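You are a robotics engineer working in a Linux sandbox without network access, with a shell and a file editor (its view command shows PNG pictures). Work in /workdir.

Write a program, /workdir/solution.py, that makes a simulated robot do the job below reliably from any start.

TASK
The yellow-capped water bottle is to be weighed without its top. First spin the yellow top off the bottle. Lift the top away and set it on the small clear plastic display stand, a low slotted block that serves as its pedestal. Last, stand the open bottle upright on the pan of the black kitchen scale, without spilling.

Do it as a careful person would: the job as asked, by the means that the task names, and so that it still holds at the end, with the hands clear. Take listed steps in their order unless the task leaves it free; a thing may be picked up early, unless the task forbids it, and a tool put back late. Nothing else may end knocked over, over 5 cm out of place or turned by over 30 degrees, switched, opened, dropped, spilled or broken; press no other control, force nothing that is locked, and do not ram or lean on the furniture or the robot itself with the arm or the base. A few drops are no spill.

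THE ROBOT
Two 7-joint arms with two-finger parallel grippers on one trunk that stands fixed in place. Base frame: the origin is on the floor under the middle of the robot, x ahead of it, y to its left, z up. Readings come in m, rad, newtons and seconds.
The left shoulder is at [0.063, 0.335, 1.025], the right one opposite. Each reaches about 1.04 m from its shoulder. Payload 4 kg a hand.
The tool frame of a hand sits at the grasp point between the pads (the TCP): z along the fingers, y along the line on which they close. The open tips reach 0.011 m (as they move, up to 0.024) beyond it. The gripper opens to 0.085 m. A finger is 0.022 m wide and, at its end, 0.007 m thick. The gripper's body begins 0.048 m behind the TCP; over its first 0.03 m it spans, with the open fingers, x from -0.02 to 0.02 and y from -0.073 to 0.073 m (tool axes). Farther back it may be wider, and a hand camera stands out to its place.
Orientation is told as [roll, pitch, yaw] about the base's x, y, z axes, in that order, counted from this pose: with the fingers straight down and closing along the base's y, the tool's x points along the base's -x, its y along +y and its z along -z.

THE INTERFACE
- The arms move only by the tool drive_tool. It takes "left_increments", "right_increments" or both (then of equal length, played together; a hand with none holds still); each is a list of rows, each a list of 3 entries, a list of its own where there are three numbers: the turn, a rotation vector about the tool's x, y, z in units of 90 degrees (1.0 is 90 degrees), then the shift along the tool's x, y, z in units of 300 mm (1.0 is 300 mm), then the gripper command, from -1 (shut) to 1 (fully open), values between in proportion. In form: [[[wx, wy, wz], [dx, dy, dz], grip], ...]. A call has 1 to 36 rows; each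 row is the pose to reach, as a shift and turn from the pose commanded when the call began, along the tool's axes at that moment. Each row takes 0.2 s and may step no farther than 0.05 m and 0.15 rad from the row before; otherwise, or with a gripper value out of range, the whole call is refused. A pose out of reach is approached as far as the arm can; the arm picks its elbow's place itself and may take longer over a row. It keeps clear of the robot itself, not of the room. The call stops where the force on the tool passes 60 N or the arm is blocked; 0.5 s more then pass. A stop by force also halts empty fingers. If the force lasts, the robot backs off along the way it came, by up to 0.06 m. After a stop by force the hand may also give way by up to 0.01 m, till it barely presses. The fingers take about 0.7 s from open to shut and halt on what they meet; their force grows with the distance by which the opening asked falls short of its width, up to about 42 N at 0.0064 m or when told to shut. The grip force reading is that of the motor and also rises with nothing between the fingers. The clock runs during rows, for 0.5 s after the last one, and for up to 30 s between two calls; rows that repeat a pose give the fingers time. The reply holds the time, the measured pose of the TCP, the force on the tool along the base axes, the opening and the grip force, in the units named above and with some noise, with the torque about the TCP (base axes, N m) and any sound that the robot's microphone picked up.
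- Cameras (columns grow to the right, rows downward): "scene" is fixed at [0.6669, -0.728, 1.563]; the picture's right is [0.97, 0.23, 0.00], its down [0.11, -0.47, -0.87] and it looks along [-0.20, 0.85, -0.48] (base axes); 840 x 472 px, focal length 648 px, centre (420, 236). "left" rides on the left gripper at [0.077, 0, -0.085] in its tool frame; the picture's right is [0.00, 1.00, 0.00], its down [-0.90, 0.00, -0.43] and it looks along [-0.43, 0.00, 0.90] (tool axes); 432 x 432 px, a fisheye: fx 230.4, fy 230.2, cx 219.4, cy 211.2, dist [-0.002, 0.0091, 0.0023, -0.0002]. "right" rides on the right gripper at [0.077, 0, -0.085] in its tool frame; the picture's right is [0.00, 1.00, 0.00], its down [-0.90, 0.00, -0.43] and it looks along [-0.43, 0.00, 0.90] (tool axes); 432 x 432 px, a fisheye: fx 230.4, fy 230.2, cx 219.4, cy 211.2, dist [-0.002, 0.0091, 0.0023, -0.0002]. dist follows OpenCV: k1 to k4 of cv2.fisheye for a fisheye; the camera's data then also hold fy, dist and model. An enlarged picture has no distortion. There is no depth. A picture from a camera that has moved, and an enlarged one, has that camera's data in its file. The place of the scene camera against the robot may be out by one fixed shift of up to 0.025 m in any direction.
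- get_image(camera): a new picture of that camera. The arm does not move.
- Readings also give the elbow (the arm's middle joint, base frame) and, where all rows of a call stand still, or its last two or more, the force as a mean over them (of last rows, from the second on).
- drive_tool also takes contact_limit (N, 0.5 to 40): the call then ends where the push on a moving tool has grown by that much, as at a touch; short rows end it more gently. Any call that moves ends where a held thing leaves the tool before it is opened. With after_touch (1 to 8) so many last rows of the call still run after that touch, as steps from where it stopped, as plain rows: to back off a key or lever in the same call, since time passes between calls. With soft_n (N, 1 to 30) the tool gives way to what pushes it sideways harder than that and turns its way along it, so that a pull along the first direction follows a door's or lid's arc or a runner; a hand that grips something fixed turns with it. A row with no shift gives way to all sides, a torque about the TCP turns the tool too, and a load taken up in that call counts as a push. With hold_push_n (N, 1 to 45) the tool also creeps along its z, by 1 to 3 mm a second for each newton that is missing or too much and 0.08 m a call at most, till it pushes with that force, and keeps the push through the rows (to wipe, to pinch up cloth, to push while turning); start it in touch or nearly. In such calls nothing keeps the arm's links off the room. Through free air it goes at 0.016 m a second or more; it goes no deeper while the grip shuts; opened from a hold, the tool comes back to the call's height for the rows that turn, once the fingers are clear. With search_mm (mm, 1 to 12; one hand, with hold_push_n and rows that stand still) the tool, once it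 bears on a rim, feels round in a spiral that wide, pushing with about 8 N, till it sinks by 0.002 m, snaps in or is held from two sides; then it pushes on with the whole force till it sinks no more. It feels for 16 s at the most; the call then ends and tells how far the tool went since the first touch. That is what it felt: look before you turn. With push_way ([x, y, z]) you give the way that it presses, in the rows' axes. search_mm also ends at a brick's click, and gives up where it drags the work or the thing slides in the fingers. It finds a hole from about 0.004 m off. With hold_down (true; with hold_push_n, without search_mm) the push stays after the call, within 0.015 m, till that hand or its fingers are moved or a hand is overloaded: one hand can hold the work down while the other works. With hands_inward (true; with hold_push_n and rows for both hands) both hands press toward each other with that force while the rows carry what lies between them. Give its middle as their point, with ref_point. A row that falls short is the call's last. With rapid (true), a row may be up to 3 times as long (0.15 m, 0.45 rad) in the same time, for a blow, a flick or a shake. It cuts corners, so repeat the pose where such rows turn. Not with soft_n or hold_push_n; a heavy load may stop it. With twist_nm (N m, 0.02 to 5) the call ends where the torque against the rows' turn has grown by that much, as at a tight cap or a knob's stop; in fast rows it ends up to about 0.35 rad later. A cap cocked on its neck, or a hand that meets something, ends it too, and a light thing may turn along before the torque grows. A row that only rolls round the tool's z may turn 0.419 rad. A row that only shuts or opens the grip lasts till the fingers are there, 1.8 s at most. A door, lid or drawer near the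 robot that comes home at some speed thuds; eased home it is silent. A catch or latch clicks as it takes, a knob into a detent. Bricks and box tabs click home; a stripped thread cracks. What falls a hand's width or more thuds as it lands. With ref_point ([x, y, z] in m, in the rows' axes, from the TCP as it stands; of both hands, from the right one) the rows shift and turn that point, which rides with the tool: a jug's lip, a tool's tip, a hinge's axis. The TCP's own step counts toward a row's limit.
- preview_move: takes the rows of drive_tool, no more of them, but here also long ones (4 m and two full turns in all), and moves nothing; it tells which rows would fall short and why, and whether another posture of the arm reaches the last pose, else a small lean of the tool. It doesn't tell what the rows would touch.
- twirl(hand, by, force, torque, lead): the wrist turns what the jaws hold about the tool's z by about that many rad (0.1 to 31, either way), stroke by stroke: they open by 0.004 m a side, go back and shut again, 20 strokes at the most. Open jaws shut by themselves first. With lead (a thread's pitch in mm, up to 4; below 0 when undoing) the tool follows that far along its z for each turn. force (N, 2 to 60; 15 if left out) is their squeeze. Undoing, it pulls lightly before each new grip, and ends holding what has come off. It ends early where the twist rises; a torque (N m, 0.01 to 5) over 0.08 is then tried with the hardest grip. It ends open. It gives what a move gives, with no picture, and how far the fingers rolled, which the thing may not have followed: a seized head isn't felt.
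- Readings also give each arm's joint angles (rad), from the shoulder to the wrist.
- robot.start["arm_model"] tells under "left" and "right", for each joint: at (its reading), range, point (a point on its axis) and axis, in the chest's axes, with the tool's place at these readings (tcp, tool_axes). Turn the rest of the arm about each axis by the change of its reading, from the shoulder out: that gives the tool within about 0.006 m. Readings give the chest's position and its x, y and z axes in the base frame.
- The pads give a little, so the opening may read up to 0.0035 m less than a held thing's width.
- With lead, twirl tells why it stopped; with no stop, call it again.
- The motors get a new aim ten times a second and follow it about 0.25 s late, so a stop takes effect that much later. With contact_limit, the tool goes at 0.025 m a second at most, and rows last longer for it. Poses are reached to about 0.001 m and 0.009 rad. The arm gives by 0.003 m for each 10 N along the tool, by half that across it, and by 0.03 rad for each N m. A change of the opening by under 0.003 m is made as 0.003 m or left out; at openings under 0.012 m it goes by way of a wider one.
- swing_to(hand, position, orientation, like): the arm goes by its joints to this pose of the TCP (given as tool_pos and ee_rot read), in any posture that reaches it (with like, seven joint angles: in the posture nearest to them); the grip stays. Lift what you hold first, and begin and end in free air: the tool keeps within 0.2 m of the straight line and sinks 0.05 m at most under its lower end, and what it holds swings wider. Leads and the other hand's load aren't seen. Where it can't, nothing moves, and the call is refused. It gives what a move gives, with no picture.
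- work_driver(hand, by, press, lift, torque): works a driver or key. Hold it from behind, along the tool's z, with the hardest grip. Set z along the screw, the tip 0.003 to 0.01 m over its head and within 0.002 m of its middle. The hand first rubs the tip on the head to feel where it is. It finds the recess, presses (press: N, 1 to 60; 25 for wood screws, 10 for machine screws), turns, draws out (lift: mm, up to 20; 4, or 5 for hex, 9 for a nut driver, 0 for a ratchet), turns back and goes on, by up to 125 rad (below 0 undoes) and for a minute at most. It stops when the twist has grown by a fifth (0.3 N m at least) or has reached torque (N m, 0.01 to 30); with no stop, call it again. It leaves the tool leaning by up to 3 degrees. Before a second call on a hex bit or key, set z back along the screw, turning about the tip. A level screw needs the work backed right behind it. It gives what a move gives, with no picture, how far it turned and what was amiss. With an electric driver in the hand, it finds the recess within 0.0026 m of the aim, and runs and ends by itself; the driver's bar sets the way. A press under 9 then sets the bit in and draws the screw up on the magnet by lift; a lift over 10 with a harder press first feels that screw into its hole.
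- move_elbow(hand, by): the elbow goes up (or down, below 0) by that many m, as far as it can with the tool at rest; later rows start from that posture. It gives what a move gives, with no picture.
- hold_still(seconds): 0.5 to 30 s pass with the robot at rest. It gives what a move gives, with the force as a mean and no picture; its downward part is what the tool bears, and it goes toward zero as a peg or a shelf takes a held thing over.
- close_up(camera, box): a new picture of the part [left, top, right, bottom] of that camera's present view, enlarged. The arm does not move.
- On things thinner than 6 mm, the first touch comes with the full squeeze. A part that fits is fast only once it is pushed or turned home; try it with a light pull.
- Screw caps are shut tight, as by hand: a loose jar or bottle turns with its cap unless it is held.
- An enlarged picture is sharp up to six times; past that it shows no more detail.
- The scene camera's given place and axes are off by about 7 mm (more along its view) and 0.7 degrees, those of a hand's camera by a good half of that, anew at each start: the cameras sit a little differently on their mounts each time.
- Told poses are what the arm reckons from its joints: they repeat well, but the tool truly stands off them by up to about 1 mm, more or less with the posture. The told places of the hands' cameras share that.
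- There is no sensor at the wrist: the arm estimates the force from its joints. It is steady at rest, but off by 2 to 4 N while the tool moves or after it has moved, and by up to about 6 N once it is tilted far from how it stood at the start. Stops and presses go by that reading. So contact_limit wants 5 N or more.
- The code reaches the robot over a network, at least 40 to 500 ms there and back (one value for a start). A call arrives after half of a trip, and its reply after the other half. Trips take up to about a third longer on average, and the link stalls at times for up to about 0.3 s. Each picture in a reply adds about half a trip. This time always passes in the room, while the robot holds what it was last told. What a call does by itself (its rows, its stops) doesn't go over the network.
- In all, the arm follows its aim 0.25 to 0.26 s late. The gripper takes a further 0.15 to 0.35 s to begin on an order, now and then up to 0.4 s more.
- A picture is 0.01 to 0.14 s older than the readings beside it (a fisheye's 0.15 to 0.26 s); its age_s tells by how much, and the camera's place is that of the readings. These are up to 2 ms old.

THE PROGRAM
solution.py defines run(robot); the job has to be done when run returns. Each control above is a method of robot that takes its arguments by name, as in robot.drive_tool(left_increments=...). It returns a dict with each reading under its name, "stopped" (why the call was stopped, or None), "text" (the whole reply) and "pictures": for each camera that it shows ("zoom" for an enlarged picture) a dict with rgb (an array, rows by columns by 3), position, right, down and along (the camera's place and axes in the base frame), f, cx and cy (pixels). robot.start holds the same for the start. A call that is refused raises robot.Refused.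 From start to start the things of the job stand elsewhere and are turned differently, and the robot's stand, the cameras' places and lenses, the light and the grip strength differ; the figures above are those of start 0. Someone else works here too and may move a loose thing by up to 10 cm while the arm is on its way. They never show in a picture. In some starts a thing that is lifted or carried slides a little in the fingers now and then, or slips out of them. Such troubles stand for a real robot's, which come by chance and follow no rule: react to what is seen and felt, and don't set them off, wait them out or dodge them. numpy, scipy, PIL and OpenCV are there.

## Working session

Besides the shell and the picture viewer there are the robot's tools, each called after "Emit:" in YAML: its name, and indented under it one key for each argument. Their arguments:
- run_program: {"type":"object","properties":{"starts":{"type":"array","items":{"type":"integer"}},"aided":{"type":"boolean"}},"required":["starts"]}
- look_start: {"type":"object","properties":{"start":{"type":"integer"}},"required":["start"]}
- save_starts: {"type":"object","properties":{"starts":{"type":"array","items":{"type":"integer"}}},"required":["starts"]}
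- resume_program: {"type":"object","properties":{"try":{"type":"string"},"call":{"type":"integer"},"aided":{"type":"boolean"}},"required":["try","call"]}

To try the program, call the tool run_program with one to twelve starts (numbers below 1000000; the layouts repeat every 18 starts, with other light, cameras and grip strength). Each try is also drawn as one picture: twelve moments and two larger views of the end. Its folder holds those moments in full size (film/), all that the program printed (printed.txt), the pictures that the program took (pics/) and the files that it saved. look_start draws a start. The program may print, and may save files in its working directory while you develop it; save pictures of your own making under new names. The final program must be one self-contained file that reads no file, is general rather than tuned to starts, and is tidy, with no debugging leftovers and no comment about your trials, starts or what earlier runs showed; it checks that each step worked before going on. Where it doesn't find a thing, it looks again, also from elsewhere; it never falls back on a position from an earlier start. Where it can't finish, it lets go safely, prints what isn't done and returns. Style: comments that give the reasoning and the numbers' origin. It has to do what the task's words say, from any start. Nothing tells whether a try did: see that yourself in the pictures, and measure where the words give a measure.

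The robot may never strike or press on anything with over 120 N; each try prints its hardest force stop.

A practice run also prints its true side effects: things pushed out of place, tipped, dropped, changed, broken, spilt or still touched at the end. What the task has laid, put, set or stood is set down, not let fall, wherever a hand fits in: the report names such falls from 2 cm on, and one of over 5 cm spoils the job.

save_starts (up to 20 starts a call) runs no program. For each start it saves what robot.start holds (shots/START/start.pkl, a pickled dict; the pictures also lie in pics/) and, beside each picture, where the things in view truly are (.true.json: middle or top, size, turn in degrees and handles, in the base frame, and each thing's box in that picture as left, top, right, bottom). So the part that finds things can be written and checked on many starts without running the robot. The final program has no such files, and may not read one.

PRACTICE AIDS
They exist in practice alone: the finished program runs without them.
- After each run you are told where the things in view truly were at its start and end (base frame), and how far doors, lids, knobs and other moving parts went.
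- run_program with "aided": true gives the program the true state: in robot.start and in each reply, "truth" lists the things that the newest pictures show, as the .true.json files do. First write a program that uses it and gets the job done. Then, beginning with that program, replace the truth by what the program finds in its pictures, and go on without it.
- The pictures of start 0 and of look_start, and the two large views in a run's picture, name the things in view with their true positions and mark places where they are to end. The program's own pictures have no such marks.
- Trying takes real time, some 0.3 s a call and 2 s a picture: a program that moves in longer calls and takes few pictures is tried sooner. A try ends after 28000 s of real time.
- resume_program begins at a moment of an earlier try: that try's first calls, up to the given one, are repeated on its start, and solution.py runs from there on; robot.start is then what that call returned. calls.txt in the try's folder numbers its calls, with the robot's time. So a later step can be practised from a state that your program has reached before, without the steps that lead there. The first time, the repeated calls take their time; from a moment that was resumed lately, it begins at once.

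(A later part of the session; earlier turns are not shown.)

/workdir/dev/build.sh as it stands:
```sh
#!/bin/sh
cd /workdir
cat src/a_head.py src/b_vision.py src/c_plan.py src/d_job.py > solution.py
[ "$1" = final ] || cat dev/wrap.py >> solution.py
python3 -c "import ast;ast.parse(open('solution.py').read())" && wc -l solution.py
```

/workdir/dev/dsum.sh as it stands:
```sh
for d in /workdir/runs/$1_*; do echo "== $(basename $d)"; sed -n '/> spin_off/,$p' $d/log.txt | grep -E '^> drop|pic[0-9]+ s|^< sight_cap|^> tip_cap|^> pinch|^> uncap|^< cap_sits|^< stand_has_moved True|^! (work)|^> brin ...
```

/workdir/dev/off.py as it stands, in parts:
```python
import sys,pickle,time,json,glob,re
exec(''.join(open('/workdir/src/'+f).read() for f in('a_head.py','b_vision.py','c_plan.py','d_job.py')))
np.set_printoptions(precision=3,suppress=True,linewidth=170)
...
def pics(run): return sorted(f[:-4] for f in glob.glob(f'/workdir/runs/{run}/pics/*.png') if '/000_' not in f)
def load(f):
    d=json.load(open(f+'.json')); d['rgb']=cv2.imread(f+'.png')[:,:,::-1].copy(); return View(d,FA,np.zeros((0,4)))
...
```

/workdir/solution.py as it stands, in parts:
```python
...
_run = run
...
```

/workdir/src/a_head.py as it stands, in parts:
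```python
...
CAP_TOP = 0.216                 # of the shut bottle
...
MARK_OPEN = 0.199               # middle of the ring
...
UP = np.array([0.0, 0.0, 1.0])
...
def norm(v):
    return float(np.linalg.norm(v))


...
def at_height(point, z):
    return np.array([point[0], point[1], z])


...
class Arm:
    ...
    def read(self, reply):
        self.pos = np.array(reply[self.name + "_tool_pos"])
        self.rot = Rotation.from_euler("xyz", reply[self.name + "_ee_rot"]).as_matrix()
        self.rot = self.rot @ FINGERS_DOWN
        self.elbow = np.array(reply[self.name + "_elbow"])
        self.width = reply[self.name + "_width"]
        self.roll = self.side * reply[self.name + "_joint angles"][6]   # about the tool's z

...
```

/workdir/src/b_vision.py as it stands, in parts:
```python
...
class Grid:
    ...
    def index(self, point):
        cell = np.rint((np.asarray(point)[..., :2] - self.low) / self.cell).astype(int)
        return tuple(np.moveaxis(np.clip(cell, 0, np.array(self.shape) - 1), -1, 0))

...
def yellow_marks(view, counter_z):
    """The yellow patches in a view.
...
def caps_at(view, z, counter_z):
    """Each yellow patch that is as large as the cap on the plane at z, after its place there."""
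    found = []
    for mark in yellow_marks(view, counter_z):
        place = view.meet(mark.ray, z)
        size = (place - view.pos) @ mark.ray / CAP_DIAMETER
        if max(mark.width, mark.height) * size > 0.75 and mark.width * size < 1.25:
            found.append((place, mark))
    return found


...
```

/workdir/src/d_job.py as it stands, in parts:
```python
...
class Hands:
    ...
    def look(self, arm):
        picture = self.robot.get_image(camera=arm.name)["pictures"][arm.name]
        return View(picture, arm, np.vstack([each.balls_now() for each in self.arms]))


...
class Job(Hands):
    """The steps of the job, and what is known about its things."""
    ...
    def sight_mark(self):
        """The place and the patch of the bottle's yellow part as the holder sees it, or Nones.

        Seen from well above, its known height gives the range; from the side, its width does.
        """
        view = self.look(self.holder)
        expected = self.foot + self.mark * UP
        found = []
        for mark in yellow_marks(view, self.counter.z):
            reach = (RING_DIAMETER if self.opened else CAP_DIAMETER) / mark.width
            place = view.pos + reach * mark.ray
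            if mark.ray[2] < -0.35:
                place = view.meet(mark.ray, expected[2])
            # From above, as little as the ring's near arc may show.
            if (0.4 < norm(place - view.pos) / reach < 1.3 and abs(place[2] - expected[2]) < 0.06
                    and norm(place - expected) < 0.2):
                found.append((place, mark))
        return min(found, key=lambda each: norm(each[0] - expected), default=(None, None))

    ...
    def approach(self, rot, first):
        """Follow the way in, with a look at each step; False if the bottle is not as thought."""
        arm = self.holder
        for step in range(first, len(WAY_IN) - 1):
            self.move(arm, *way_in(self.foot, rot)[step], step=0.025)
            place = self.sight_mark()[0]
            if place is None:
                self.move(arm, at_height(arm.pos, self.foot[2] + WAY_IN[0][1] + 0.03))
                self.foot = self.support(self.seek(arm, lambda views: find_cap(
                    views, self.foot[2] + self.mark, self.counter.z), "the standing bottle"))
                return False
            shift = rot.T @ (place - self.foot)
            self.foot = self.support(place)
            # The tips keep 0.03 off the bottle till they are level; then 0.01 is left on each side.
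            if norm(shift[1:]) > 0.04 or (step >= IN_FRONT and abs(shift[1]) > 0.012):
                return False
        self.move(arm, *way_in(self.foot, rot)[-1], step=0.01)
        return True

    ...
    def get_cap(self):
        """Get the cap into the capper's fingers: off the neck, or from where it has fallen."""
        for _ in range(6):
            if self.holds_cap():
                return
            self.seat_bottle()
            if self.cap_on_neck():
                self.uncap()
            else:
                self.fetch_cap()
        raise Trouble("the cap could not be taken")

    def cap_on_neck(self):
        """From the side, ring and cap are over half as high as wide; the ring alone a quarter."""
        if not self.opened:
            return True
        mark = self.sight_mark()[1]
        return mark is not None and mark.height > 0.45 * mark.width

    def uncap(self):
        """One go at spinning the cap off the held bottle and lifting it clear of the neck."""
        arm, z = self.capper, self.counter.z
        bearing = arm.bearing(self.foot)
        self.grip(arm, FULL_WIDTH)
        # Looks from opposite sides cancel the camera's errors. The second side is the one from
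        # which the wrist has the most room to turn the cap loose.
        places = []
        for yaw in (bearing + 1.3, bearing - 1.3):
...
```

Emit:
run_program:
  starts: [36,37,44,48,53]
  aided: true

```text
start 36: the program ran to its end; ended at 191 s after 87 calls; force stops 0; side effects: none; picture: runs/012_start36/film.png
truly, at the start (base frame, m): water bottle middle [0.423, -0.115, 1.016], turned 149.0 degrees; lid middle [0.423, -0.115, 1.12], turned 149.0 degrees; slotted display stand middle [0.525, 0.177, 0.917], turned 140.0 degrees; kitchen scale pan top [0.846, 0.105, 0.928], turned -90.0 degrees; ink pad middle [0.558, -0.23, 0.918], turned -90.0 degrees; index card middle [0.52, 0.37, 0.911], turned 180.0 degrees
truly, at the end (base frame, m): water bottle middle [0.423, -0.115, 1.016], turned 149.0 degrees; lid middle [0.834, -0.346, 0.926], turned 168.0 degrees; slotted display stand middle [0.525, 0.177, 0.917], turned 140.0 degrees; kitchen scale pan top [0.846, 0.105, 0.928], turned -90.0 degrees; ink pad middle [0.558, -0.23, 0.918], turned -90.0 degrees; microfibre cloth middle [0.529, -0.552, 0.913], its own corners [[0.4, -0.411, 0.913], [0.387, -0.671, 0.913], [0.65, -0.687, 0.913], [0.663, -0.427, 0.913]], 100% lying open; kitchen scale tare button middle [0.742, 0.05, 0.929], slid to -0.0 (shut 0.0, open 0.002)
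truly, parts that move: kitchen scale tare button slides from 0 (shut) to 2 (open) mm: -0 at the start, -0 to -0 on the way, -0 at the end; socket switch turns from -7 (shut) to 7 (open) degrees: -7 at the start, -7 to -7 on the way, -7 at the end; second socket switch turns from -7 (shut) to 7 (open) degrees: 7 at the start, 7 to 7 on the way, 7 at the end
Stopped because the cap is nowhere to be seen. Not done: set the cap on the stand; stand the bottle on the scale.

start 37: the program ran to its end; ended at 198 s after 81 calls; force stops 0; side effects: none; picture: runs/012_start37/film.png
truly, at the start (base frame, m): water bottle middle [0.711, -0.136, 1.016], turned 6.0 degrees; lid middle [0.711, -0.136, 1.12], turned 6.0 degrees; slotted display stand middle [0.441, 0.057, 0.917], turned 178.0 degrees; kitchen scale pan top [0.759, 0.13, 0.928], turned -90.0 degrees; ink pad middle [0.558, -0.28, 0.918], turned -90.0 degrees; index card middle [0.52, 0.32, 0.911], turned 180.0 degrees; kitchen scale tare button middle [0.655, 0.075, 0.929], slid to -0.0 (shut 0.0, open 0.002)
truly, at the end (base frame, m): water bottle middle [0.406, -0.281, 1.016], turned -15.0 degrees; lid middle [0.406, -0.281, 1.123], turned -121.0 degrees; slotted display stand middle [0.441, 0.057, 0.917], turned 178.0 degrees; kitchen scale pan top [0.759, 0.13, 0.928], turned -90.0 degrees; ink pad middle [0.558, -0.28, 0.918], turned -90.0 degrees; microfibre cloth middle [0.529, -0.602, 0.913], its own corners [[0.4, -0.461, 0.913], [0.387, -0.721, 0.913], [0.65, -0.737, 0.913], [0.663, -0.477, 0.913]], 100% lying open
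truly, parts that move: kitchen scale tare button slides from 0 (shut) to 2 (open) mm: -0 at the start, -0 to -0 on the way, -0 at the end; socket switch turns from -7 (shut) to 7 (open) degrees: -7 at the start, -7 to -7 on the way, -7 at the end; second socket switch turns from -7 (shut) to 7 (open) degrees: 7 at the start, 7 to 7 on the way, 7 at the end
Stopped because the cap is nowhere to be seen. Not done: set the cap on the stand; stand the bottle on the scale.

start 44: the program ran to its end; ended at 222 s after 99 calls; force stops 0; side effects: none; picture: runs/012_start44/film.png
truly, at the start (base frame, m): water bottle middle [0.76, -0.072, 1.016], turned 47.0 degrees; lid middle [0.76, -0.072, 1.12], turned 47.0 degrees; slotted display stand middle [0.637, 0.034, 0.917], turned -2.0 degrees; kitchen scale pan top [0.852, 0.13, 0.928], turned -90.0 degrees; ink pad middle [0.608, -0.28, 0.918], turned -90.0 degrees; index card middle [0.57, 0.32, 0.911], turned 180.0 degrees
truly, at the end (base frame, m): water bottle middle [0.556, -0.157, 1.016], turned 40.0 degrees; lid middle [0.552, -0.16, 1.129], turned -81.0 degrees; slotted display stand middle [0.637, 0.034, 0.917], turned -2.0 degrees; kitchen scale pan top [0.852, 0.13, 0.928], turned -90.0 degrees; ink pad middle [0.608, -0.28, 0.918], turned -90.0 degrees; kitchen scale tare button middle [0.748, 0.075, 0.929], slid to -0.0 (shut 0.0, open 0.002); microfibre cloth middle [0.579, -0.602, 0.913], its own corners [[0.45, -0.461, 0.913], [0.437, -0.721, 0.913], [0.7, -0.737, 0.913], [0.713, -0.477, 0.913]], 100% lying open
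truly, parts that move: kitchen scale tare button slides from 0 (shut) to 2 (open) mm: -0 at the start, -0 to -0 on the way, -0 at the end; socket switch turns from -7 (shut) to 7 (open) degrees: -7 at the start, -7 to -7 on the way, -7 at the end; second socket switch turns from -7 (shut) to 7 (open) degrees: 7 at the start, 7 to 7 on the way, 7 at the end
Stopped because the cap is nowhere to be seen. Not done: set the cap on the stand; stand the bottle on the scale.

start 48: the program ran to its end; ended at 164 s after 73 calls; force stops 0; side effects: none; picture: runs/012_start48/film.png
truly, at the start (base frame, m): water bottle middle [0.503, -0.131, 1.016], turned 126.0 degrees; lid middle [0.503, -0.131, 1.12], turned 126.0 degrees; slotted display stand middle [0.656, -0.053, 0.917], turned -2.0 degrees; kitchen scale pan top [0.735, 0.13, 0.928], turned -90.0 degrees; ink pad middle [0.558, -0.28, 0.918], turned -90.0 degrees; kitchen scale tare button middle [0.631, 0.075, 0.929], slid to -0.0 (shut 0.0, open 0.002); index card middle [0.52, 0.32, 0.911], turned 180.0 degrees
truly, at the end (base frame, m): water bottle middle [0.495, -0.144, 1.016], turned 158.0 degrees; lid middle [0.495, -0.144, 1.123], turned 50.0 degrees; slotted display stand middle [0.656, -0.053, 0.917], turned -2.0 degrees; kitchen scale pan top [0.735, 0.13, 0.928], turned -90.0 degrees; kitchen scale tare button middle [0.631, 0.075, 0.929], slid to -0.0 (shut 0.0, open 0.002); ink pad middle [0.558, -0.28, 0.918], turned -90.0 degrees; microfibre cloth middle [0.529, -0.602, 0.913], its own corners [[0.4, -0.461, 0.913], [0.387, -0.721, 0.913], [0.65, -0.737, 0.913], [0.663, -0.477, 0.913]], 100% lying open; kitchen scale middle [0.717, 0.13, 0.919], turned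 -90.0 degrees; rubber stamp middle [0.739, -0.26, 0.949], turned 180.0 degrees
truly, parts that move: kitchen scale tare button slides from 0 (shut) to 2 (open) mm: -0 at the start, -0 to -0 on the way, -0 at the end; socket switch turns from -7 (shut) to 7 (open) degrees: -7 at the start, -7 to -7 on the way, -7 at the end; top left service counter drawer slides from 0 (shut) to 475 (open) mm: 0 at the start, 0 to 0 on the way, 0 at the end; second left service counter drawer slides from 0 (shut) to 475 (open) mm: 0 at the start, 0 to 0 on the way, 0 at the end; second socket switch turns from -7 (shut) to 7 (open) degrees: 7 at the start, 7 to 7 on the way, 7 at the end
Stopped because the cap is nowhere to be seen. Not done: set the cap on the stand; stand the bottle on the scale.

start 53: the program ran to its end; ended at 213 s after 97 calls; force stops 0; side effects: none; picture: runs/012_start53/film.png
truly, at the start (base frame, m): water bottle middle [0.478, -0.089, 1.016], turned -91.0 degrees; lid middle [0.478, -0.089, 1.12], turned -91.0 degrees; slotted display stand middle [0.562, 0.244, 0.917], turned -81.0 degrees; kitchen scale pan top [0.747, 0.13, 0.928], turned -90.0 degrees; ink pad middle [0.608, -0.28, 0.918], turned -90.0 degrees; kitchen scale tare button middle [0.643, 0.075, 0.929], slid to -0.0 (shut 0.0, open 0.002); index card middle [0.57, 0.32, 0.911], turned 180.0 degrees
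truly, at the end (base frame, m): water bottle middle [0.463, 0.001, 1.016], turned -90.0 degrees; lid middle [0.463, 0.0, 1.129], turned -74.0 degrees; slotted display stand middle [0.562, 0.244, 0.917], turned -81.0 degrees; kitchen scale pan top [0.747, 0.13, 0.928], turned -90.0 degrees; ink pad middle [0.608, -0.28, 0.918], turned -90.0 degrees; index card middle [0.57, 0.32, 0.911], turned 180.0 degrees; rubber stamp middle [0.751, -0.26, 0.949], turned 180.0 degrees; kitchen scale middle [0.729, 0.13, 0.919], turned -90.0 degrees
truly, parts that move: kitchen scale tare button slides from 0 (shut) to 2 (open) mm: -0 at the start, -0 to -0 on the way, -0 at the end; top left service counter drawer slides from 0 (shut) to 475 (open) mm: 0 at the start, 0 to 0 on the way, 0 at the end; second left service counter drawer slides from 0 (shut) to 475 (open) mm: 0 at the start, 0 to 0 on the way, 0 at the end
Stopped because the cap is nowhere to be seen. Not done: set the cap on the stand; stand the bottle on the scale.
```

```bash
cd /workdir; sh dev/dsum.sh 012; grep -h -B3 '< cap_on_neck' runs/012_*/log.txt | grep -E 'sight_mark|cap_on_neck' | cut -c1-100 | tr '\n' ' '; python3 - <<'E'
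import cv2,glob,re,numpy as np
ims=[]
for s in (37,44,53):
    L=open(f'runs/012_start{s}/log.txt').read().split('\n'); F=sorted(f for f in glob.glob(f'runs/012_start{s}/pics/*.png') if '/000_' not in f)
    i=max(i for i,l in enumerate(L) if l.startswith('< cap_on_neck')); n=int(re.search(r'pic(\d+)',L[i-2])[1]); ims.append(cv2.imread(F[n-1])[:216])
F=sorted(glob.glob('runs/012_start36/pics/*.png'))
cv2.imwrite('dev/v.png',np.vstack([np.hstack(ims),np.hstack([cv2.imread(f) for f in F[-5:-2]])]))
E
```

```text
== 012_start36

> drop neck #47 pic16 s > uncap 
> drop edge #68 pic20 s ! work Trouble the cap is nowhere to be seen 

== 012_start37

> drop neck #63 pic24 s ! work Trouble the cap is nowhere to be seen 

== 012_start44

> drop edge #60 pic22 s < sight_cap ([.6960 -.3295 .9164] None) > pinch_cap 0.0000 
> drop neck #83 pic27 s ! work Trouble the cap is nowhere to be seen 

== 012_start48

> drop neck #55 pic20 s ! work Trouble the cap is nowhere to be seen 

== 012_start53

> drop edge #56 pic20 s < sight_cap ([.6582 .3375 .9173] None) > pinch_cap 0.0000 
> drop neck #79 pic25 s ! work Trouble the cap is nowhere to be seen 

> cap_on_neck < cap_on_neck True  > cap_on_neck < sight_mark ([.4228 -.1113 1.1178] asp0.59 rnd0.43)  < cap_on_neck True  > cap_on_neck < sight_mark ([.4238 -.1183 1.1141] asp0.21 rnd0.17)  < cap_on_neck False  > cap_on_neck < cap_on_neck True  > cap_on_neck < sight_mark ([.4053 -.2807 1.1140] asp0.21 rnd0.18)  < cap_on_neck False  > cap_on_neck < cap_on_neck True  > cap_on_neck < sight_mark ([.5557 -.1587 1.1123] asp0.23 rnd0.18)  < cap_on_neck False  > cap_on_neck < sight_mark ([.5558 -.1587 1.1123] asp0.23 rnd0.18)  < cap_on_neck False  > cap_on_neck < cap_on_neck True  > cap_on_neck < sight_mark ([.4950 -.1453 1.1139] asp0.22 rnd0.18)  <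 cap_on_neck False  > cap_on_neck < cap_on_neck True  > cap_on_neck < sight_mark ([.4664 .0051 1.1149] asp0.21 rnd0.17)  < cap_on_neck False  > cap_on_neck < sight_mark ([.4664 .0050 1.1149] asp0.21 rnd0.17)  < cap_on_neck False  
```

View /workdir/dev/v.png

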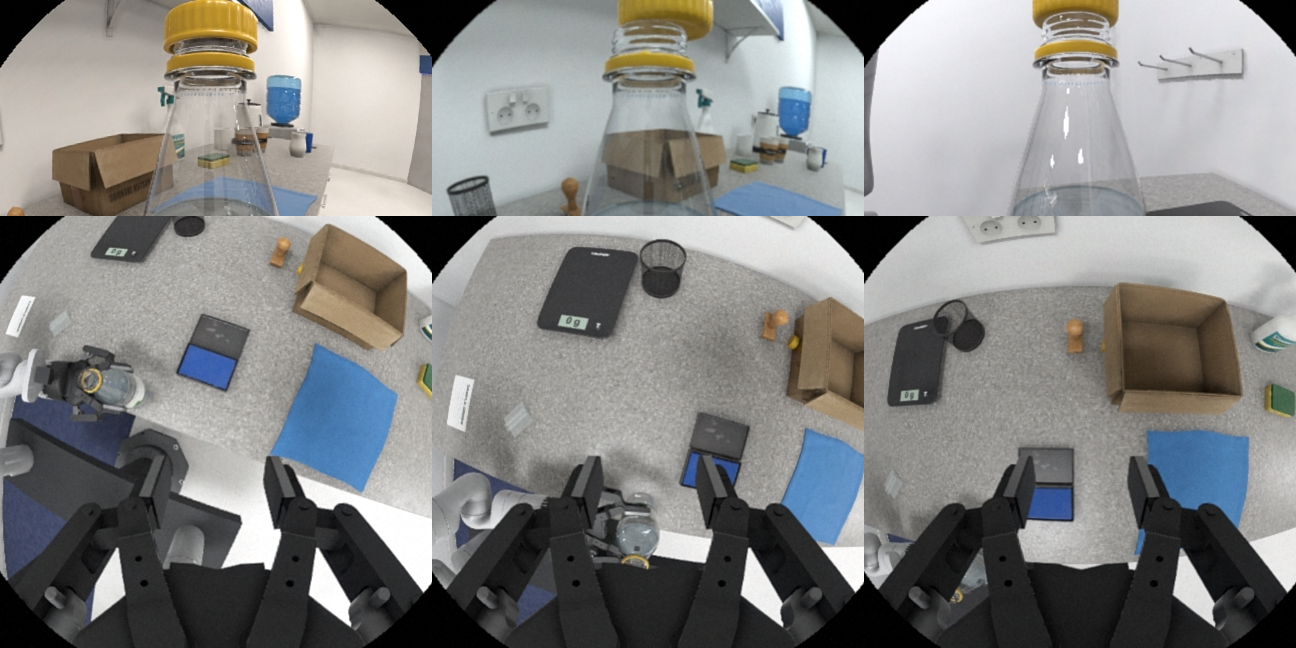

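```bash
cd /workdir; python3 - <<'E'
def sub(f,a,b):
    s=open(f).read(); assert s.count(a)==1,(f,a,s.count(a)); open(f,'w').write(s.replace(a,b))
def between(f,a,b,new):
    s=open(f).read(); i=s.index(a); j=s.index(b,i); open(f,'w').write(s[:i]+new+s[j:])
A,B,C,D=['src/'+x for x in('a_head.py','b_vision.py','c_plan.py','d_job.py')]
between(D,'    def cap_on_neck','    def uncap','''    def cap_on_neck(self):
        """Whether the holder sees yellow as high as the cap's top: it may fall back on the neck."""
        view = self.look(self.holder)
        for mark in yellow_marks(view, self.counter.z):
            reach = norm((self.foot - view.pos)[:2]) / norm(mark.ray[:2])
            top = view.pos + reach * (mark.ray + mark.height / 2 * UP) - self.foot
            if norm(top[:2]) < 0.02 and top[2] > CAP_TOP:
                return True
        return False

''')
sub(D,'            if self.cap_on_neck():','            if not self.opened or self.cap_on_neck():')
sub(D,'''"""The place and the patch of the bottle's yellow part as the holder sees it, or Nones.''','''"""The place of the bottle's yellow part as the holder sees it, or None.''')
sub(D,'found.append((place, mark))','found.append(place)')
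sub(D,'key=lambda each: norm(each[0] - expected), default=(None, None))','key=lambda place: norm(place - expected), default=None)')
s=open(D).read().replace('self.sight_mark()[0]','self.sight_mark()'); open(D,'w').write(s)
E
cat > dev/t21.py <<'E'
exec(open('/workdir/dev/off.py').read())
for d in sorted(glob.glob('/workdir/runs/01[12]_*')):
    run=d.split('/')[-1]; F=pics(run); L=open(d+'/log.txt').read().split('\n'); o=[]
    for i,l in enumerate(L):
        if l.startswith('< cap_on_neck') and 'sight_mark' in L[i-1]:
            v=load(F[int(re.search(r'pic(\d+)',L[i-2])[1])-1]); foot=at_height(np.array(re.search(r'\[(.*?)\]',L[i-1])[1].split(),float),.91); t=[]
            for mark in yellow_marks(v,.91):
                reach = norm((foot - v.pos)[:2]) / norm(mark.ray[:2]); top = v.pos + reach * (mark.ray + mark.height / 2 * UP) - foot
                if norm(top[:2])<.02: t.append(round(float(top[2]),3))
            o.append(t)
    print(run,o)
E
python3 dev/t21.py; tail -4 runs/010_start31/calls.txt
cat > dev/edge.py <<'E'

def run(robot, _run=run):
    real = globals()["find_cap"]; n = [0]
    def fake(views, z, cz):
        n[0] += 1
        print("ring from above:", real(views, z, cz)) if n[0] == 1 else None
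        return np.array([0.464, -0.323, z]) if n[0] == 1 else real(views, z, cz)
    globals()["find_cap"] = fake
    survey = Job.survey
    def s(self):
        survey(self); self.opened, self.mark = True, MARK_OPEN
    Job.survey = s
    _run(robot)
E
dev/build.sh; cat dev/edge.py >> solution.py
```

```text
011_start36 [[0.213]]
011_start37 [[0.209], [0.209], [0.209], [0.209], [0.209], [0.209], [0.208], [0.208]]
011_start41 [[0.205]]
011_start43 [[0.205]]
011_start44 [[0.207]]
011_start47 [[0.199], [0.199], [0.199], [0.199]]
012_start36 [[0.223, 0.223], [0.213]]
012_start37 [[0.23, 0.209]]
012_start44 [[0.207], [0.229, 0.207]]
012_start48 [[0.225, 0.207]]
012_start53 [[0.211], [0.229, 0.211]]
79 182.7 s drive_tool
80 185.2 s hold_still
81 186.6 s drive_tool
82 187.4 s drive_tool
1500 solution.py
```

```bash
cd /workdir; ls; wc -l src/*; cat dev/build.sh; cat dev/edge.py; cat dev/drop.py; cat dev/wrap.py
```

```text
dev
pics
runs
shots
solution.py
src
start0
  265 src/a_head.py
  346 src/b_vision.py
  181 src/c_plan.py
  637 src/d_job.py
 1429 total
#!/bin/sh
cd /workdir
cat src/a_head.py src/b_vision.py src/c_plan.py src/d_job.py > solution.py
[ "$1" = final ] || cat dev/wrap.py >> solution.py
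python3 -c "import ast;ast.parse(open('solution.py').read())" && wc -l solution.py

def run(robot, _run=run):
    real = globals()["find_cap"]; n = [0]
    def fake(views, z, cz):
        n[0] += 1
        print("ring from above:", real(views, z, cz)) if n[0] == 1 else None
        return np.array([0.464, -0.323, z]) if n[0] == 1 else real(views, z, cz)
    globals()["find_cap"] = fake
    survey = Job.survey
    def s(self):
        survey(self); self.opened, self.mark = True, MARK_OPEN
    Job.survey = s
    _run(robot)

def run(robot, _run=run):
    # drop the cap in several ways, and let the job's own code fetch it
    rng = np.random.default_rng(int(robot.start["pictures"]["left"]["rgb"].sum()) % 1000)
    set_cap = Job.set_cap
    def dropping(self):
        arm = self.capper; z = self.counter.z
        for mode in MODES:
            self.get_cap()
            if mode == "neck":
                self.move(arm, *arm.over(self.foot + 0.235 * UP, arm.bearing(self.foot)))
                self.drop(mode); self.move(arm, arm.pos + 0.02 * UP); continue
            spots = self.counter.bare_spots(self.heights(), self.foot)
            for _ in range(300):
                spot = spots[rng.integers(len(spots))]; b = arm.bearing(spot); r = arm.distance(spot)
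                if spot[0] < 0.5 or spot[0] > 0.88 or abs(spot[1]) > 0.35 or not (0.78 < r < 0.88 if mode == "far" else 0.55 < r < 0.72): continue
                try:
                    way = way_down(arm, spot + 0.02 * UP, b + np.pi / 2, z)
                    if mode == "edge":
                        rot = hanging_hand(b, 1.4, b); way = [(spot + 0.26 * UP, hanging_hand(b, 0.8, b)), (spot + 0.06 * UP, rot)]
                    if mode == "far": way[1] = (way[1][0] + 0.0 * UP, way[1][1])
                    balls = swept(arm, way)
                except Trouble: continue
                if clearance(self.holder_balls(), balls) > 0.02 and self.counter.overlap(balls) == 0: break
            else: continue
            self.move(arm, *way[0]); self.move(arm, *way[1]); self.drop(mode); self.move(arm, *way[0])
            if mode == "edge": self.move(arm, *arm.lookout(*REST))
        set_cap(self)
    def drop(self, h):
        self.grip(self.capper, CAP_WIDTH); self.call("hold_still", seconds=1)
        self.robot.get_image(camera="scene")
    Job.set_cap = dropping; Job.drop = drop
    _run(robot)
MODES = ["edge", "neck", "edge", "far"]


# ---- development logging
_run = run
def run(robot):
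    import time, traceback, pickle, sys
    log = open("log.txt", "w"); t0 = time.time(); S = dict(n=0, truth={}, depth=0, job=None, pics=0)
    def f(v):
        if v is None: return "None"
        if isinstance(v, Mark): return "asp%.2f rnd%.2f" % (v.height / v.width, v.roundness)
        if callable(v): return "fn"
        if isinstance(v, Arm): return v.name[0]
        if isinstance(v, (View,)): return "view"
        if isinstance(v, (tuple, list)): return "(" + " ".join(f(x) for x in v[:5]) + ")"
        if isinstance(v, np.ndarray): return "R" if v.ndim == 2 else " ".join("%.4f" % x for x in v).replace("0.", ".").join("[]")
        if isinstance(v, (float, np.floating)): return "%.4f" % v
        return str(v)
    def tr(r):
        for t in r.get("truth") or []: S["truth"][t["name"]] = t
        o = []
        for t in r.get("truth") or []:
            k = {"water bottle": "B", "lid": "C", "slotted display stand": "S", "kitchen scale pan": "P"}.get(t["name"])
            if k:
                s = k + " " + " ".join("%.3f" % x for x in t.get("centre", t.get("top"))).replace("0.", ".") + (" t%s" % t["tilt"] if t.get("tilt") else "")
                if S.get(k) != s: o.append(s); S[k] = s
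        return " | ".join(o)
    class P:
        Refused = robot.Refused; start = robot.start
        def __getattr__(self, name):
            def call(**k):
                S["n"] += 1
                if S["n"] > 700 or time.time() - t0 > 3000: raise RuntimeError("guard")
                r = getattr(robot, name)(**k)
                h = k.get("hand") or k.get("camera") or ("left" if "left_increments" in k else "right")
                if name == "get_image":
                    S["pics"] += 1
                    print("   #%d pic%d %s" % (S["n"], S["pics"], h[0]), tr(r), file=log)
                else:
                    extra = [x for x in r if "reach" in x or "heard" in x]
                    print("   #%d %.0fs %s %s" % (S["n"], r["time_s"], name[:5], h[0]), f(np.array(r[h + "_tool_pos"])), "w%.4f" % r[h + "_width"], "Fz%.1f" % r[h + "_ft_force"][2],
                          "q3 %.1f q7 %.1f" % (r[h + "_joint angles"][2], r[h + "_joint angles"][6]), ("STOP " + r["stopped"][:110]) if r["stopped"] else "", *["%s: %s" % (x[:20], str(r[x])[:110]) for x in extra if r[x]], tr(r), file=log)
                log.flush(); return r
            return call
    skip = {"call", "drive", "move", "look", "swing", "grip", "holds_bottle", "holds_cap", "support", "heights", "work_spot", "look_past_bottle", "holder_balls", "__init__"}
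    def traced(name, fn):
        def g(self, *a, **k):
            S["job"] = self
            if not name.startswith(("sight", "check")): print(">", name, *map(f, a), file=log)
            try: r = fn(self, *a, **k)
            except Trouble as e:
                print("!", name, type(e).__name__, e, file=log); raise
            more = ""
            if name in ("survey", "stand_has_moved"): more = "stand " + f(self.stand)
            if name in ("survey", "scale_has_moved"): more += " pan " + f(pan_of(self.scale)) + " z %.4f" % self.counter.z + " foot " + f(self.foot)
            if name == "carry": more = "slide %.4f" % self.slide
            if name == "share_out": more = "holder " + self.holder.name
            if r is not None or more: print("<", name, f(r), more, file=log)
            return r
        return g
    for cls in (Hands, Job):
        for name, fn in list(vars(cls).items()):
            if callable(fn) and name not in skip and not hasattr(fn, "traced"):
                g = traced(name, fn); g.traced = 1; setattr(cls, name, g)
    print("start", tr(robot.start), file=log)
    try: _run(P())
    except Exception: traceback.print_exc(file=log); print("CRASH", traceback.format_exc()[-300:])
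    j = S["job"]
    if j and j.counter:
        c = j.counter; cv2.imwrite("map.png", cv2.resize(np.dstack([c.inside * 80, c.bare * 255, (c.room == 0) * 255]).astype(np.uint8), None, fx=2, fy=2, interpolation=0))
        pickle.dump(dict(counter=vars(c) | {"grid": None}, stand=j.stand, scale=j.scale), open("map.pkl", "wb"))
    print("real %.0f s, %d calls" % (time.time() - t0, S["n"]), file=log); log.close()
```

```bash
cd /workdir; cat src/a_head.py
```

```text
"""Unscrew the water bottle's cap, set it on the clear stand, stand the bottle on the scale.

Both hand cameras first map the counter. One hand (the holder) takes the bottle from the side,
stands it where the other hand (the capper) reaches its top from above, and keeps hold of it.
The capper spins the cap off and sets it on the stand's ridges. Last, the holder carries the
open bottle, upright and low, to the pan. All numbers are in m, rad and N, in the base frame.
"""
import warnings
from collections import namedtuple
from itertools import combinations

import cv2
import numpy as np
from scipy import ndimage, optimize, sparse
from scipy.spatial.distance import cdist
from scipy.spatial.transform import Rotation

# The things' own sizes. Heights count from what the thing stands on.
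BOTTLE_RADIUS = 0.032
CAP_DIAMETER = 0.032
RING_DIAMETER = 0.030           # the yellow seal ring, which stays on the neck
CAP_HEIGHT = 0.013
CAP_TOP = 0.216                 # of the shut bottle
MARK_SHUT = 0.2065              # middle of all that is yellow on the shut bottle: cap and seal ring
MARK_OPEN = 0.199               # middle of the ring
GRIP_HEIGHT = 0.105             # top of the label: straight wall, above the centre of weight
STAND_SIZE = (0.062, 0.050)     # its plate; two ridges, 0.015 across together, run the long way
STAND_PLATE = 0.003
STAND_TOP = 0.014
SCALE_SIZE = (0.220, 0.170)
SCALE_TOP = 0.018
PAN_SHIFT = 0.018               # from the scale's middle to the pan's, away from the display
DISPLAY_SHIFT = 0.083           # from the scale's middle to its display and tare key

# The hand. Its tips move forward as they close: 0.011 past the TCP when open, 0.024 when shut.
FULL_WIDTH = 0.085
CAP_WIDTH = 0.055               # opening that leaves 0.01 of air on each side of the cap
TIP_SHUT = 0.024
CAP_BEYOND = 0.018              # a held cap's middle past the TCP: the tips end 0.002 above its rim
CAMERA_OUT = 0.077
SLIGHT_LEAN = 0.15              # a cap set down at this tilt has its high edge only 0.005 up

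# Lookouts (x, y, z, yaw, lean, camera away from the robot), told for the left arm. The tips stay
# above the bottle even where a swing sinks by its 0.05.
NEAR_LOOKOUT = (0.42, 0.16, 1.24, 0.0, 0.0, False)
SIDE_LOOKOUT = (0.40, 0.30, 1.26, -0.35, 0.4, True)
FAR_LOOKOUTS = [(0.56, 0.10, 1.23, -0.25, 0.4, True), (0.62, 0.30, 1.24, 0.0, 0.5, True),
                (0.42, 0.02, 1.23, -0.7, 0.2, True)]
REST = (0.45, 0.46, 1.28, -0.7, 0.9, True)      # out of the other arm's way, watching the work

# The holder's way to the bottle, as (how far short of its axis, height over its foot). It ends
# with the axis 0.004 past the TCP, in the middle of the pads.
WAY_IN = [(0.13, 0.31), (0.105, 0.24), (0.085, 0.17), (0.075, GRIP_HEIGHT), (0.025, GRIP_HEIGHT),
          (0.004, GRIP_HEIGHT)]
IN_FRONT = 3                    # the step of that way which is level with the grip, clear of it
CARRY_GAP = 0.012               # under the carried bottle: too little for a slip to topple it
CAP_TRAVEL = 0.255              # height of the carried cap: 0.03 over the neck and the holder

UP = np.array([0.0, 0.0, 1.0])
FINGERS_DOWN = np.diag([-1.0, 1.0, -1.0])       # the tool's axes at roll, pitch, yaw = 0
TRUNK = np.array([[0.03, 0.0, z, 0.09] for z in (0.9, 1.0, 1.1, 1.2, 1.3)])    # balls that cover it


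class Trouble(Exception):
    """A step did not work out."""


class Slipped(Trouble):
    """What a hand held is no longer in it."""


# ------------------------------------------------------------------------------------ geometry

def norm(v):
    return float(np.linalg.norm(v))


def wrap(angle):
    return (angle + np.pi) % (2 * np.pi) - np.pi


def heading(angle):
    return np.array([np.cos(angle), np.sin(angle), 0.0])


def at_height(point, z):
    return np.array([point[0], point[1], z])


def turned(vector):
    return Rotation.from_rotvec(vector).as_matrix()


def turn_between(first, second):
    """The turn from one set of axes to another, as a vector along the first."""
    return Rotation.from_matrix(first.T @ second).as_rotvec()


def level_hand(yaw):
    """Tool axes with level fingers that point along yaw, and the camera on top."""
    return np.column_stack([UP, np.cross(heading(yaw), UP), heading(yaw)])


def hanging_hand(camera_yaw, lean=0.0, lean_yaw=0.0):
    """Tool axes with the fingers down and the camera toward camera_yaw, leant toward lean_yaw."""
    upright = np.column_stack([heading(camera_yaw), np.cross(heading(camera_yaw), UP), -UP])
    return turned(lean * np.cross(heading(lean_yaw), UP)) @ upright


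def lean_of(rot):
    return float(np.arccos(np.clip(-rot[2, 2], -1, 1)))


def line(start, end, step, turn):
    """Poses (place, axes) on the straight way from start to end, without the start."""
    spin = turn_between(start[1], end[1])
    count = int(np.ceil(max(norm(end[0] - start[0]) / step, norm(spin) / turn, 1)))
    return [(start[0] + (end[0] - start[0]) * k / count, start[1] @ turned(spin * k / count))
            for k in range(1, count + 1)]


def clearance(first, second):
    """The least gap between two sets of balls, each a row (x, y, z, radius)."""
    if not len(first) or not len(second):
        return np.inf
    return float((cdist(first[:, :3], second[:, :3]) - first[:, 3:] - second[:, 3]).min())


def bottle_balls(foot):
    """Balls that cover a bottle: its straight wall, then the shoulder and neck."""
    return np.array([[foot[0], foot[1], foot[2] + z, radius] for z, radius in (
        (0.015, 0.038), (0.05, 0.038), (0.085, 0.038), (0.12, 0.038), (0.155, 0.035),
        (0.185, 0.024), (0.208, 0.021))])


class Arm:
    """An arm's latest readings, and a model of its postures with the elbow up."""

    def __init__(self, name, start):
        model = start["arm_model"][name]
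        points = np.array(model["point"] + [model["tcp"]]) @ np.array(start["chest axes"])
        points += start["chest position"]
        self.name = name
        self.side = 1 if name == "left" else -1
        self.shoulder = points[1]
        self.upper, self.fore, self.hand = (norm(points[k + 2] - points[k]) for k in (1, 3, 5))
        self.limits = np.array(model["range"])
        self.asked_width = FULL_WIDTH
        self.mount_error = np.zeros(6)
        self.read(start)

    def read(self, reply):
        self.pos = np.array(reply[self.name + "_tool_pos"])
        self.rot = Rotation.from_euler("xyz", reply[self.name + "_ee_rot"]).as_matrix()
        self.rot = self.rot @ FINGERS_DOWN
        self.elbow = np.array(reply[self.name + "_elbow"])
        self.width = reply[self.name + "_width"]
        self.roll = self.side * reply[self.name + "_joint angles"][6]   # about the tool's z

    @property
    def pose(self):
        return self.pos, self.rot

    @property
    def camera_yaw(self):
        """Of a hanging hand, leant or not."""
        return np.arctan2(self.rot[1, 0] + self.rot[0, 1], self.rot[0, 0] - self.rot[1, 1])

    def is_at(self, pos, rot):
        return norm(self.pos - pos) < 0.005 and norm(turn_between(self.rot, rot)) < 0.05

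    def bearing(self, point):
        return np.arctan2(point[1] - self.shoulder[1], point[0] - self.shoulder[0])

    def distance(self, point):
        return norm(point[:2] - self.shoulder[:2])

    def posture(self, pos, rot):
        """The joint angles and the elbow's place for a pose; None if it is near a joint's end."""
        span = pos - self.hand * rot[:, 2] - self.shoulder
        cosine = (span @ span - self.upper ** 2 - self.fore ** 2) / (2 * self.upper * self.fore)
        bend = np.arccos(np.clip(cosine, -1, 1))
        if bend < 0.35:         # nearer to straight, the elbow races for a small step of the tool
            return None
        yaw = np.arctan2(span[1], span[0])
        pitch = np.arctan2(norm(span[:2]), span[2]) - np.arctan2(
            self.fore * np.sin(bend), self.upper + self.fore * np.cos(bend))
        across = np.cross(UP, heading(yaw))
        along = np.sin(pitch + bend) * heading(yaw) + np.cos(pitch + bend) * UP
        # The wrist's joints are z-y-z angles from the forearm; a level hand bends it upward.
        wrist = np.array([np.cross(across, along), across, along]) @ rot * [-1, -1, 1]
        way = -1 if rot[2, 2] > -0.1 or wrist[0, 2] < 0 else 1
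        angles = np.array([-self.side * yaw, pitch, 0.0, bend,
                           self.side * np.arctan2(way * wrist[1, 2], way * wrist[0, 2]),
                           way * np.arccos(np.clip(wrist[2, 2], -1, 1)),
                           self.side * np.arctan2(way * wrist[2, 1], -way * wrist[2, 0])])
        if np.any(angles < self.limits[:, 0] + 0.07) or np.any(angles > self.limits[:, 1] - 0.07):
            return None
        elbow = self.shoulder + self.upper * (np.sin(pitch) * heading(yaw) + np.cos(pitch) * UP)
        return angles, elbow

    def balls(self, pos, rot, elbow, width):
        """Balls that cover the arm; the hand's sizes are those told for the robot, rounded up."""
        wrist = pos - self.hand * rot[:, 2]
        share = np.linspace(0.2, 1, 5)[:, None]
        links = np.vstack([self.shoulder + share * (elbow - self.shoulder),
                           elbow + share * (wrist - elbow)])
        parts = [[0, 0, z, 0.05] for z in (-0.25, -0.19, -0.135, -0.085)]
        parts += [[CAMERA_OUT, 0, -0.095, 0.032], [-0.045, 0, -0.11, 0.028]]
        for way in (1, -1):
            parts += [[0.055, way * 0.025, -0.16, 0.035], [0, way * 0.035, -0.05, 0.03],
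                      [0, way * (width / 2 + 0.02), -0.033, 0.026],
                      [0, way * (width / 2 + 0.006), -0.012, 0.018],
                      [0, way * (width / 2 + 0.004), 0.009, 0.018]]
        parts = np.array(parts)
        return np.vstack([np.column_stack([links, np.full(len(links), 0.055)]),
                          np.column_stack([pos + parts[:, :3] @ rot.T, parts[:, 3]])])

    def balls_now(self):
        return self.balls(self.pos, self.rot, self.elbow, self.width)

    def balls_along(self, poses, width):
        """The balls at all of these poses together; None if one of them is out of reach."""
        found = []
        for pose in poses:
            posture = self.posture(*pose)
            if posture is None:
                return None
            found.append(self.balls(*pose, posture[1], width))
        return np.vstack(found)

    def least_slant(self, point):
        """How far a level hand at point must turn from the line to its shoulder.

        The folded elbow keeps the wrist 0.245 from the shoulder; 0.28 leaves a margin.
        """
        reach = self.distance(point)
        cosine = (reach ** 2 + self.hand ** 2 - 0.28 ** 2) / (2 * reach * self.hand)
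        return np.arccos(np.clip(cosine, -1, 1))

    def slanted(self, point, slant):
        """Level tool axes at point; the slant swings the wrist away from the robot's middle."""
        least = self.least_slant(point)
        return level_hand(self.bearing(point) - self.side * (max(slant, least) if least else slant))

    def slant(self, point):
        """The slant that the level hand has now."""
        return self.side * wrap(self.bearing(point) - np.arctan2(self.rot[1, 2], self.rot[0, 2]))

    def over(self, point, camera_yaw, least_lean=0.0):
        """The pose that has a held cap's middle at point, leant no more than it takes to reach."""
        for lean in np.arange(least_lean, 1.15, 0.02):
            rot = hanging_hand(camera_yaw, lean, self.bearing(point))
            pos = point - CAP_BEYOND * rot[:, 2]
            if self.posture(pos + 0.015 * UP, rot):
                return pos, rot
        raise Trouble(f"the {self.name} hand does not reach down to {point.round(2)}")

    def lookout(self, x, y, z, yaw, lean, camera_out):
        """A lookout's pose, mirrored for the right arm."""
        yaw *= self.side
        return (np.array([x, y * self.side, z]),
                hanging_hand(yaw if camera_out else yaw + np.pi, lean, yaw))
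```

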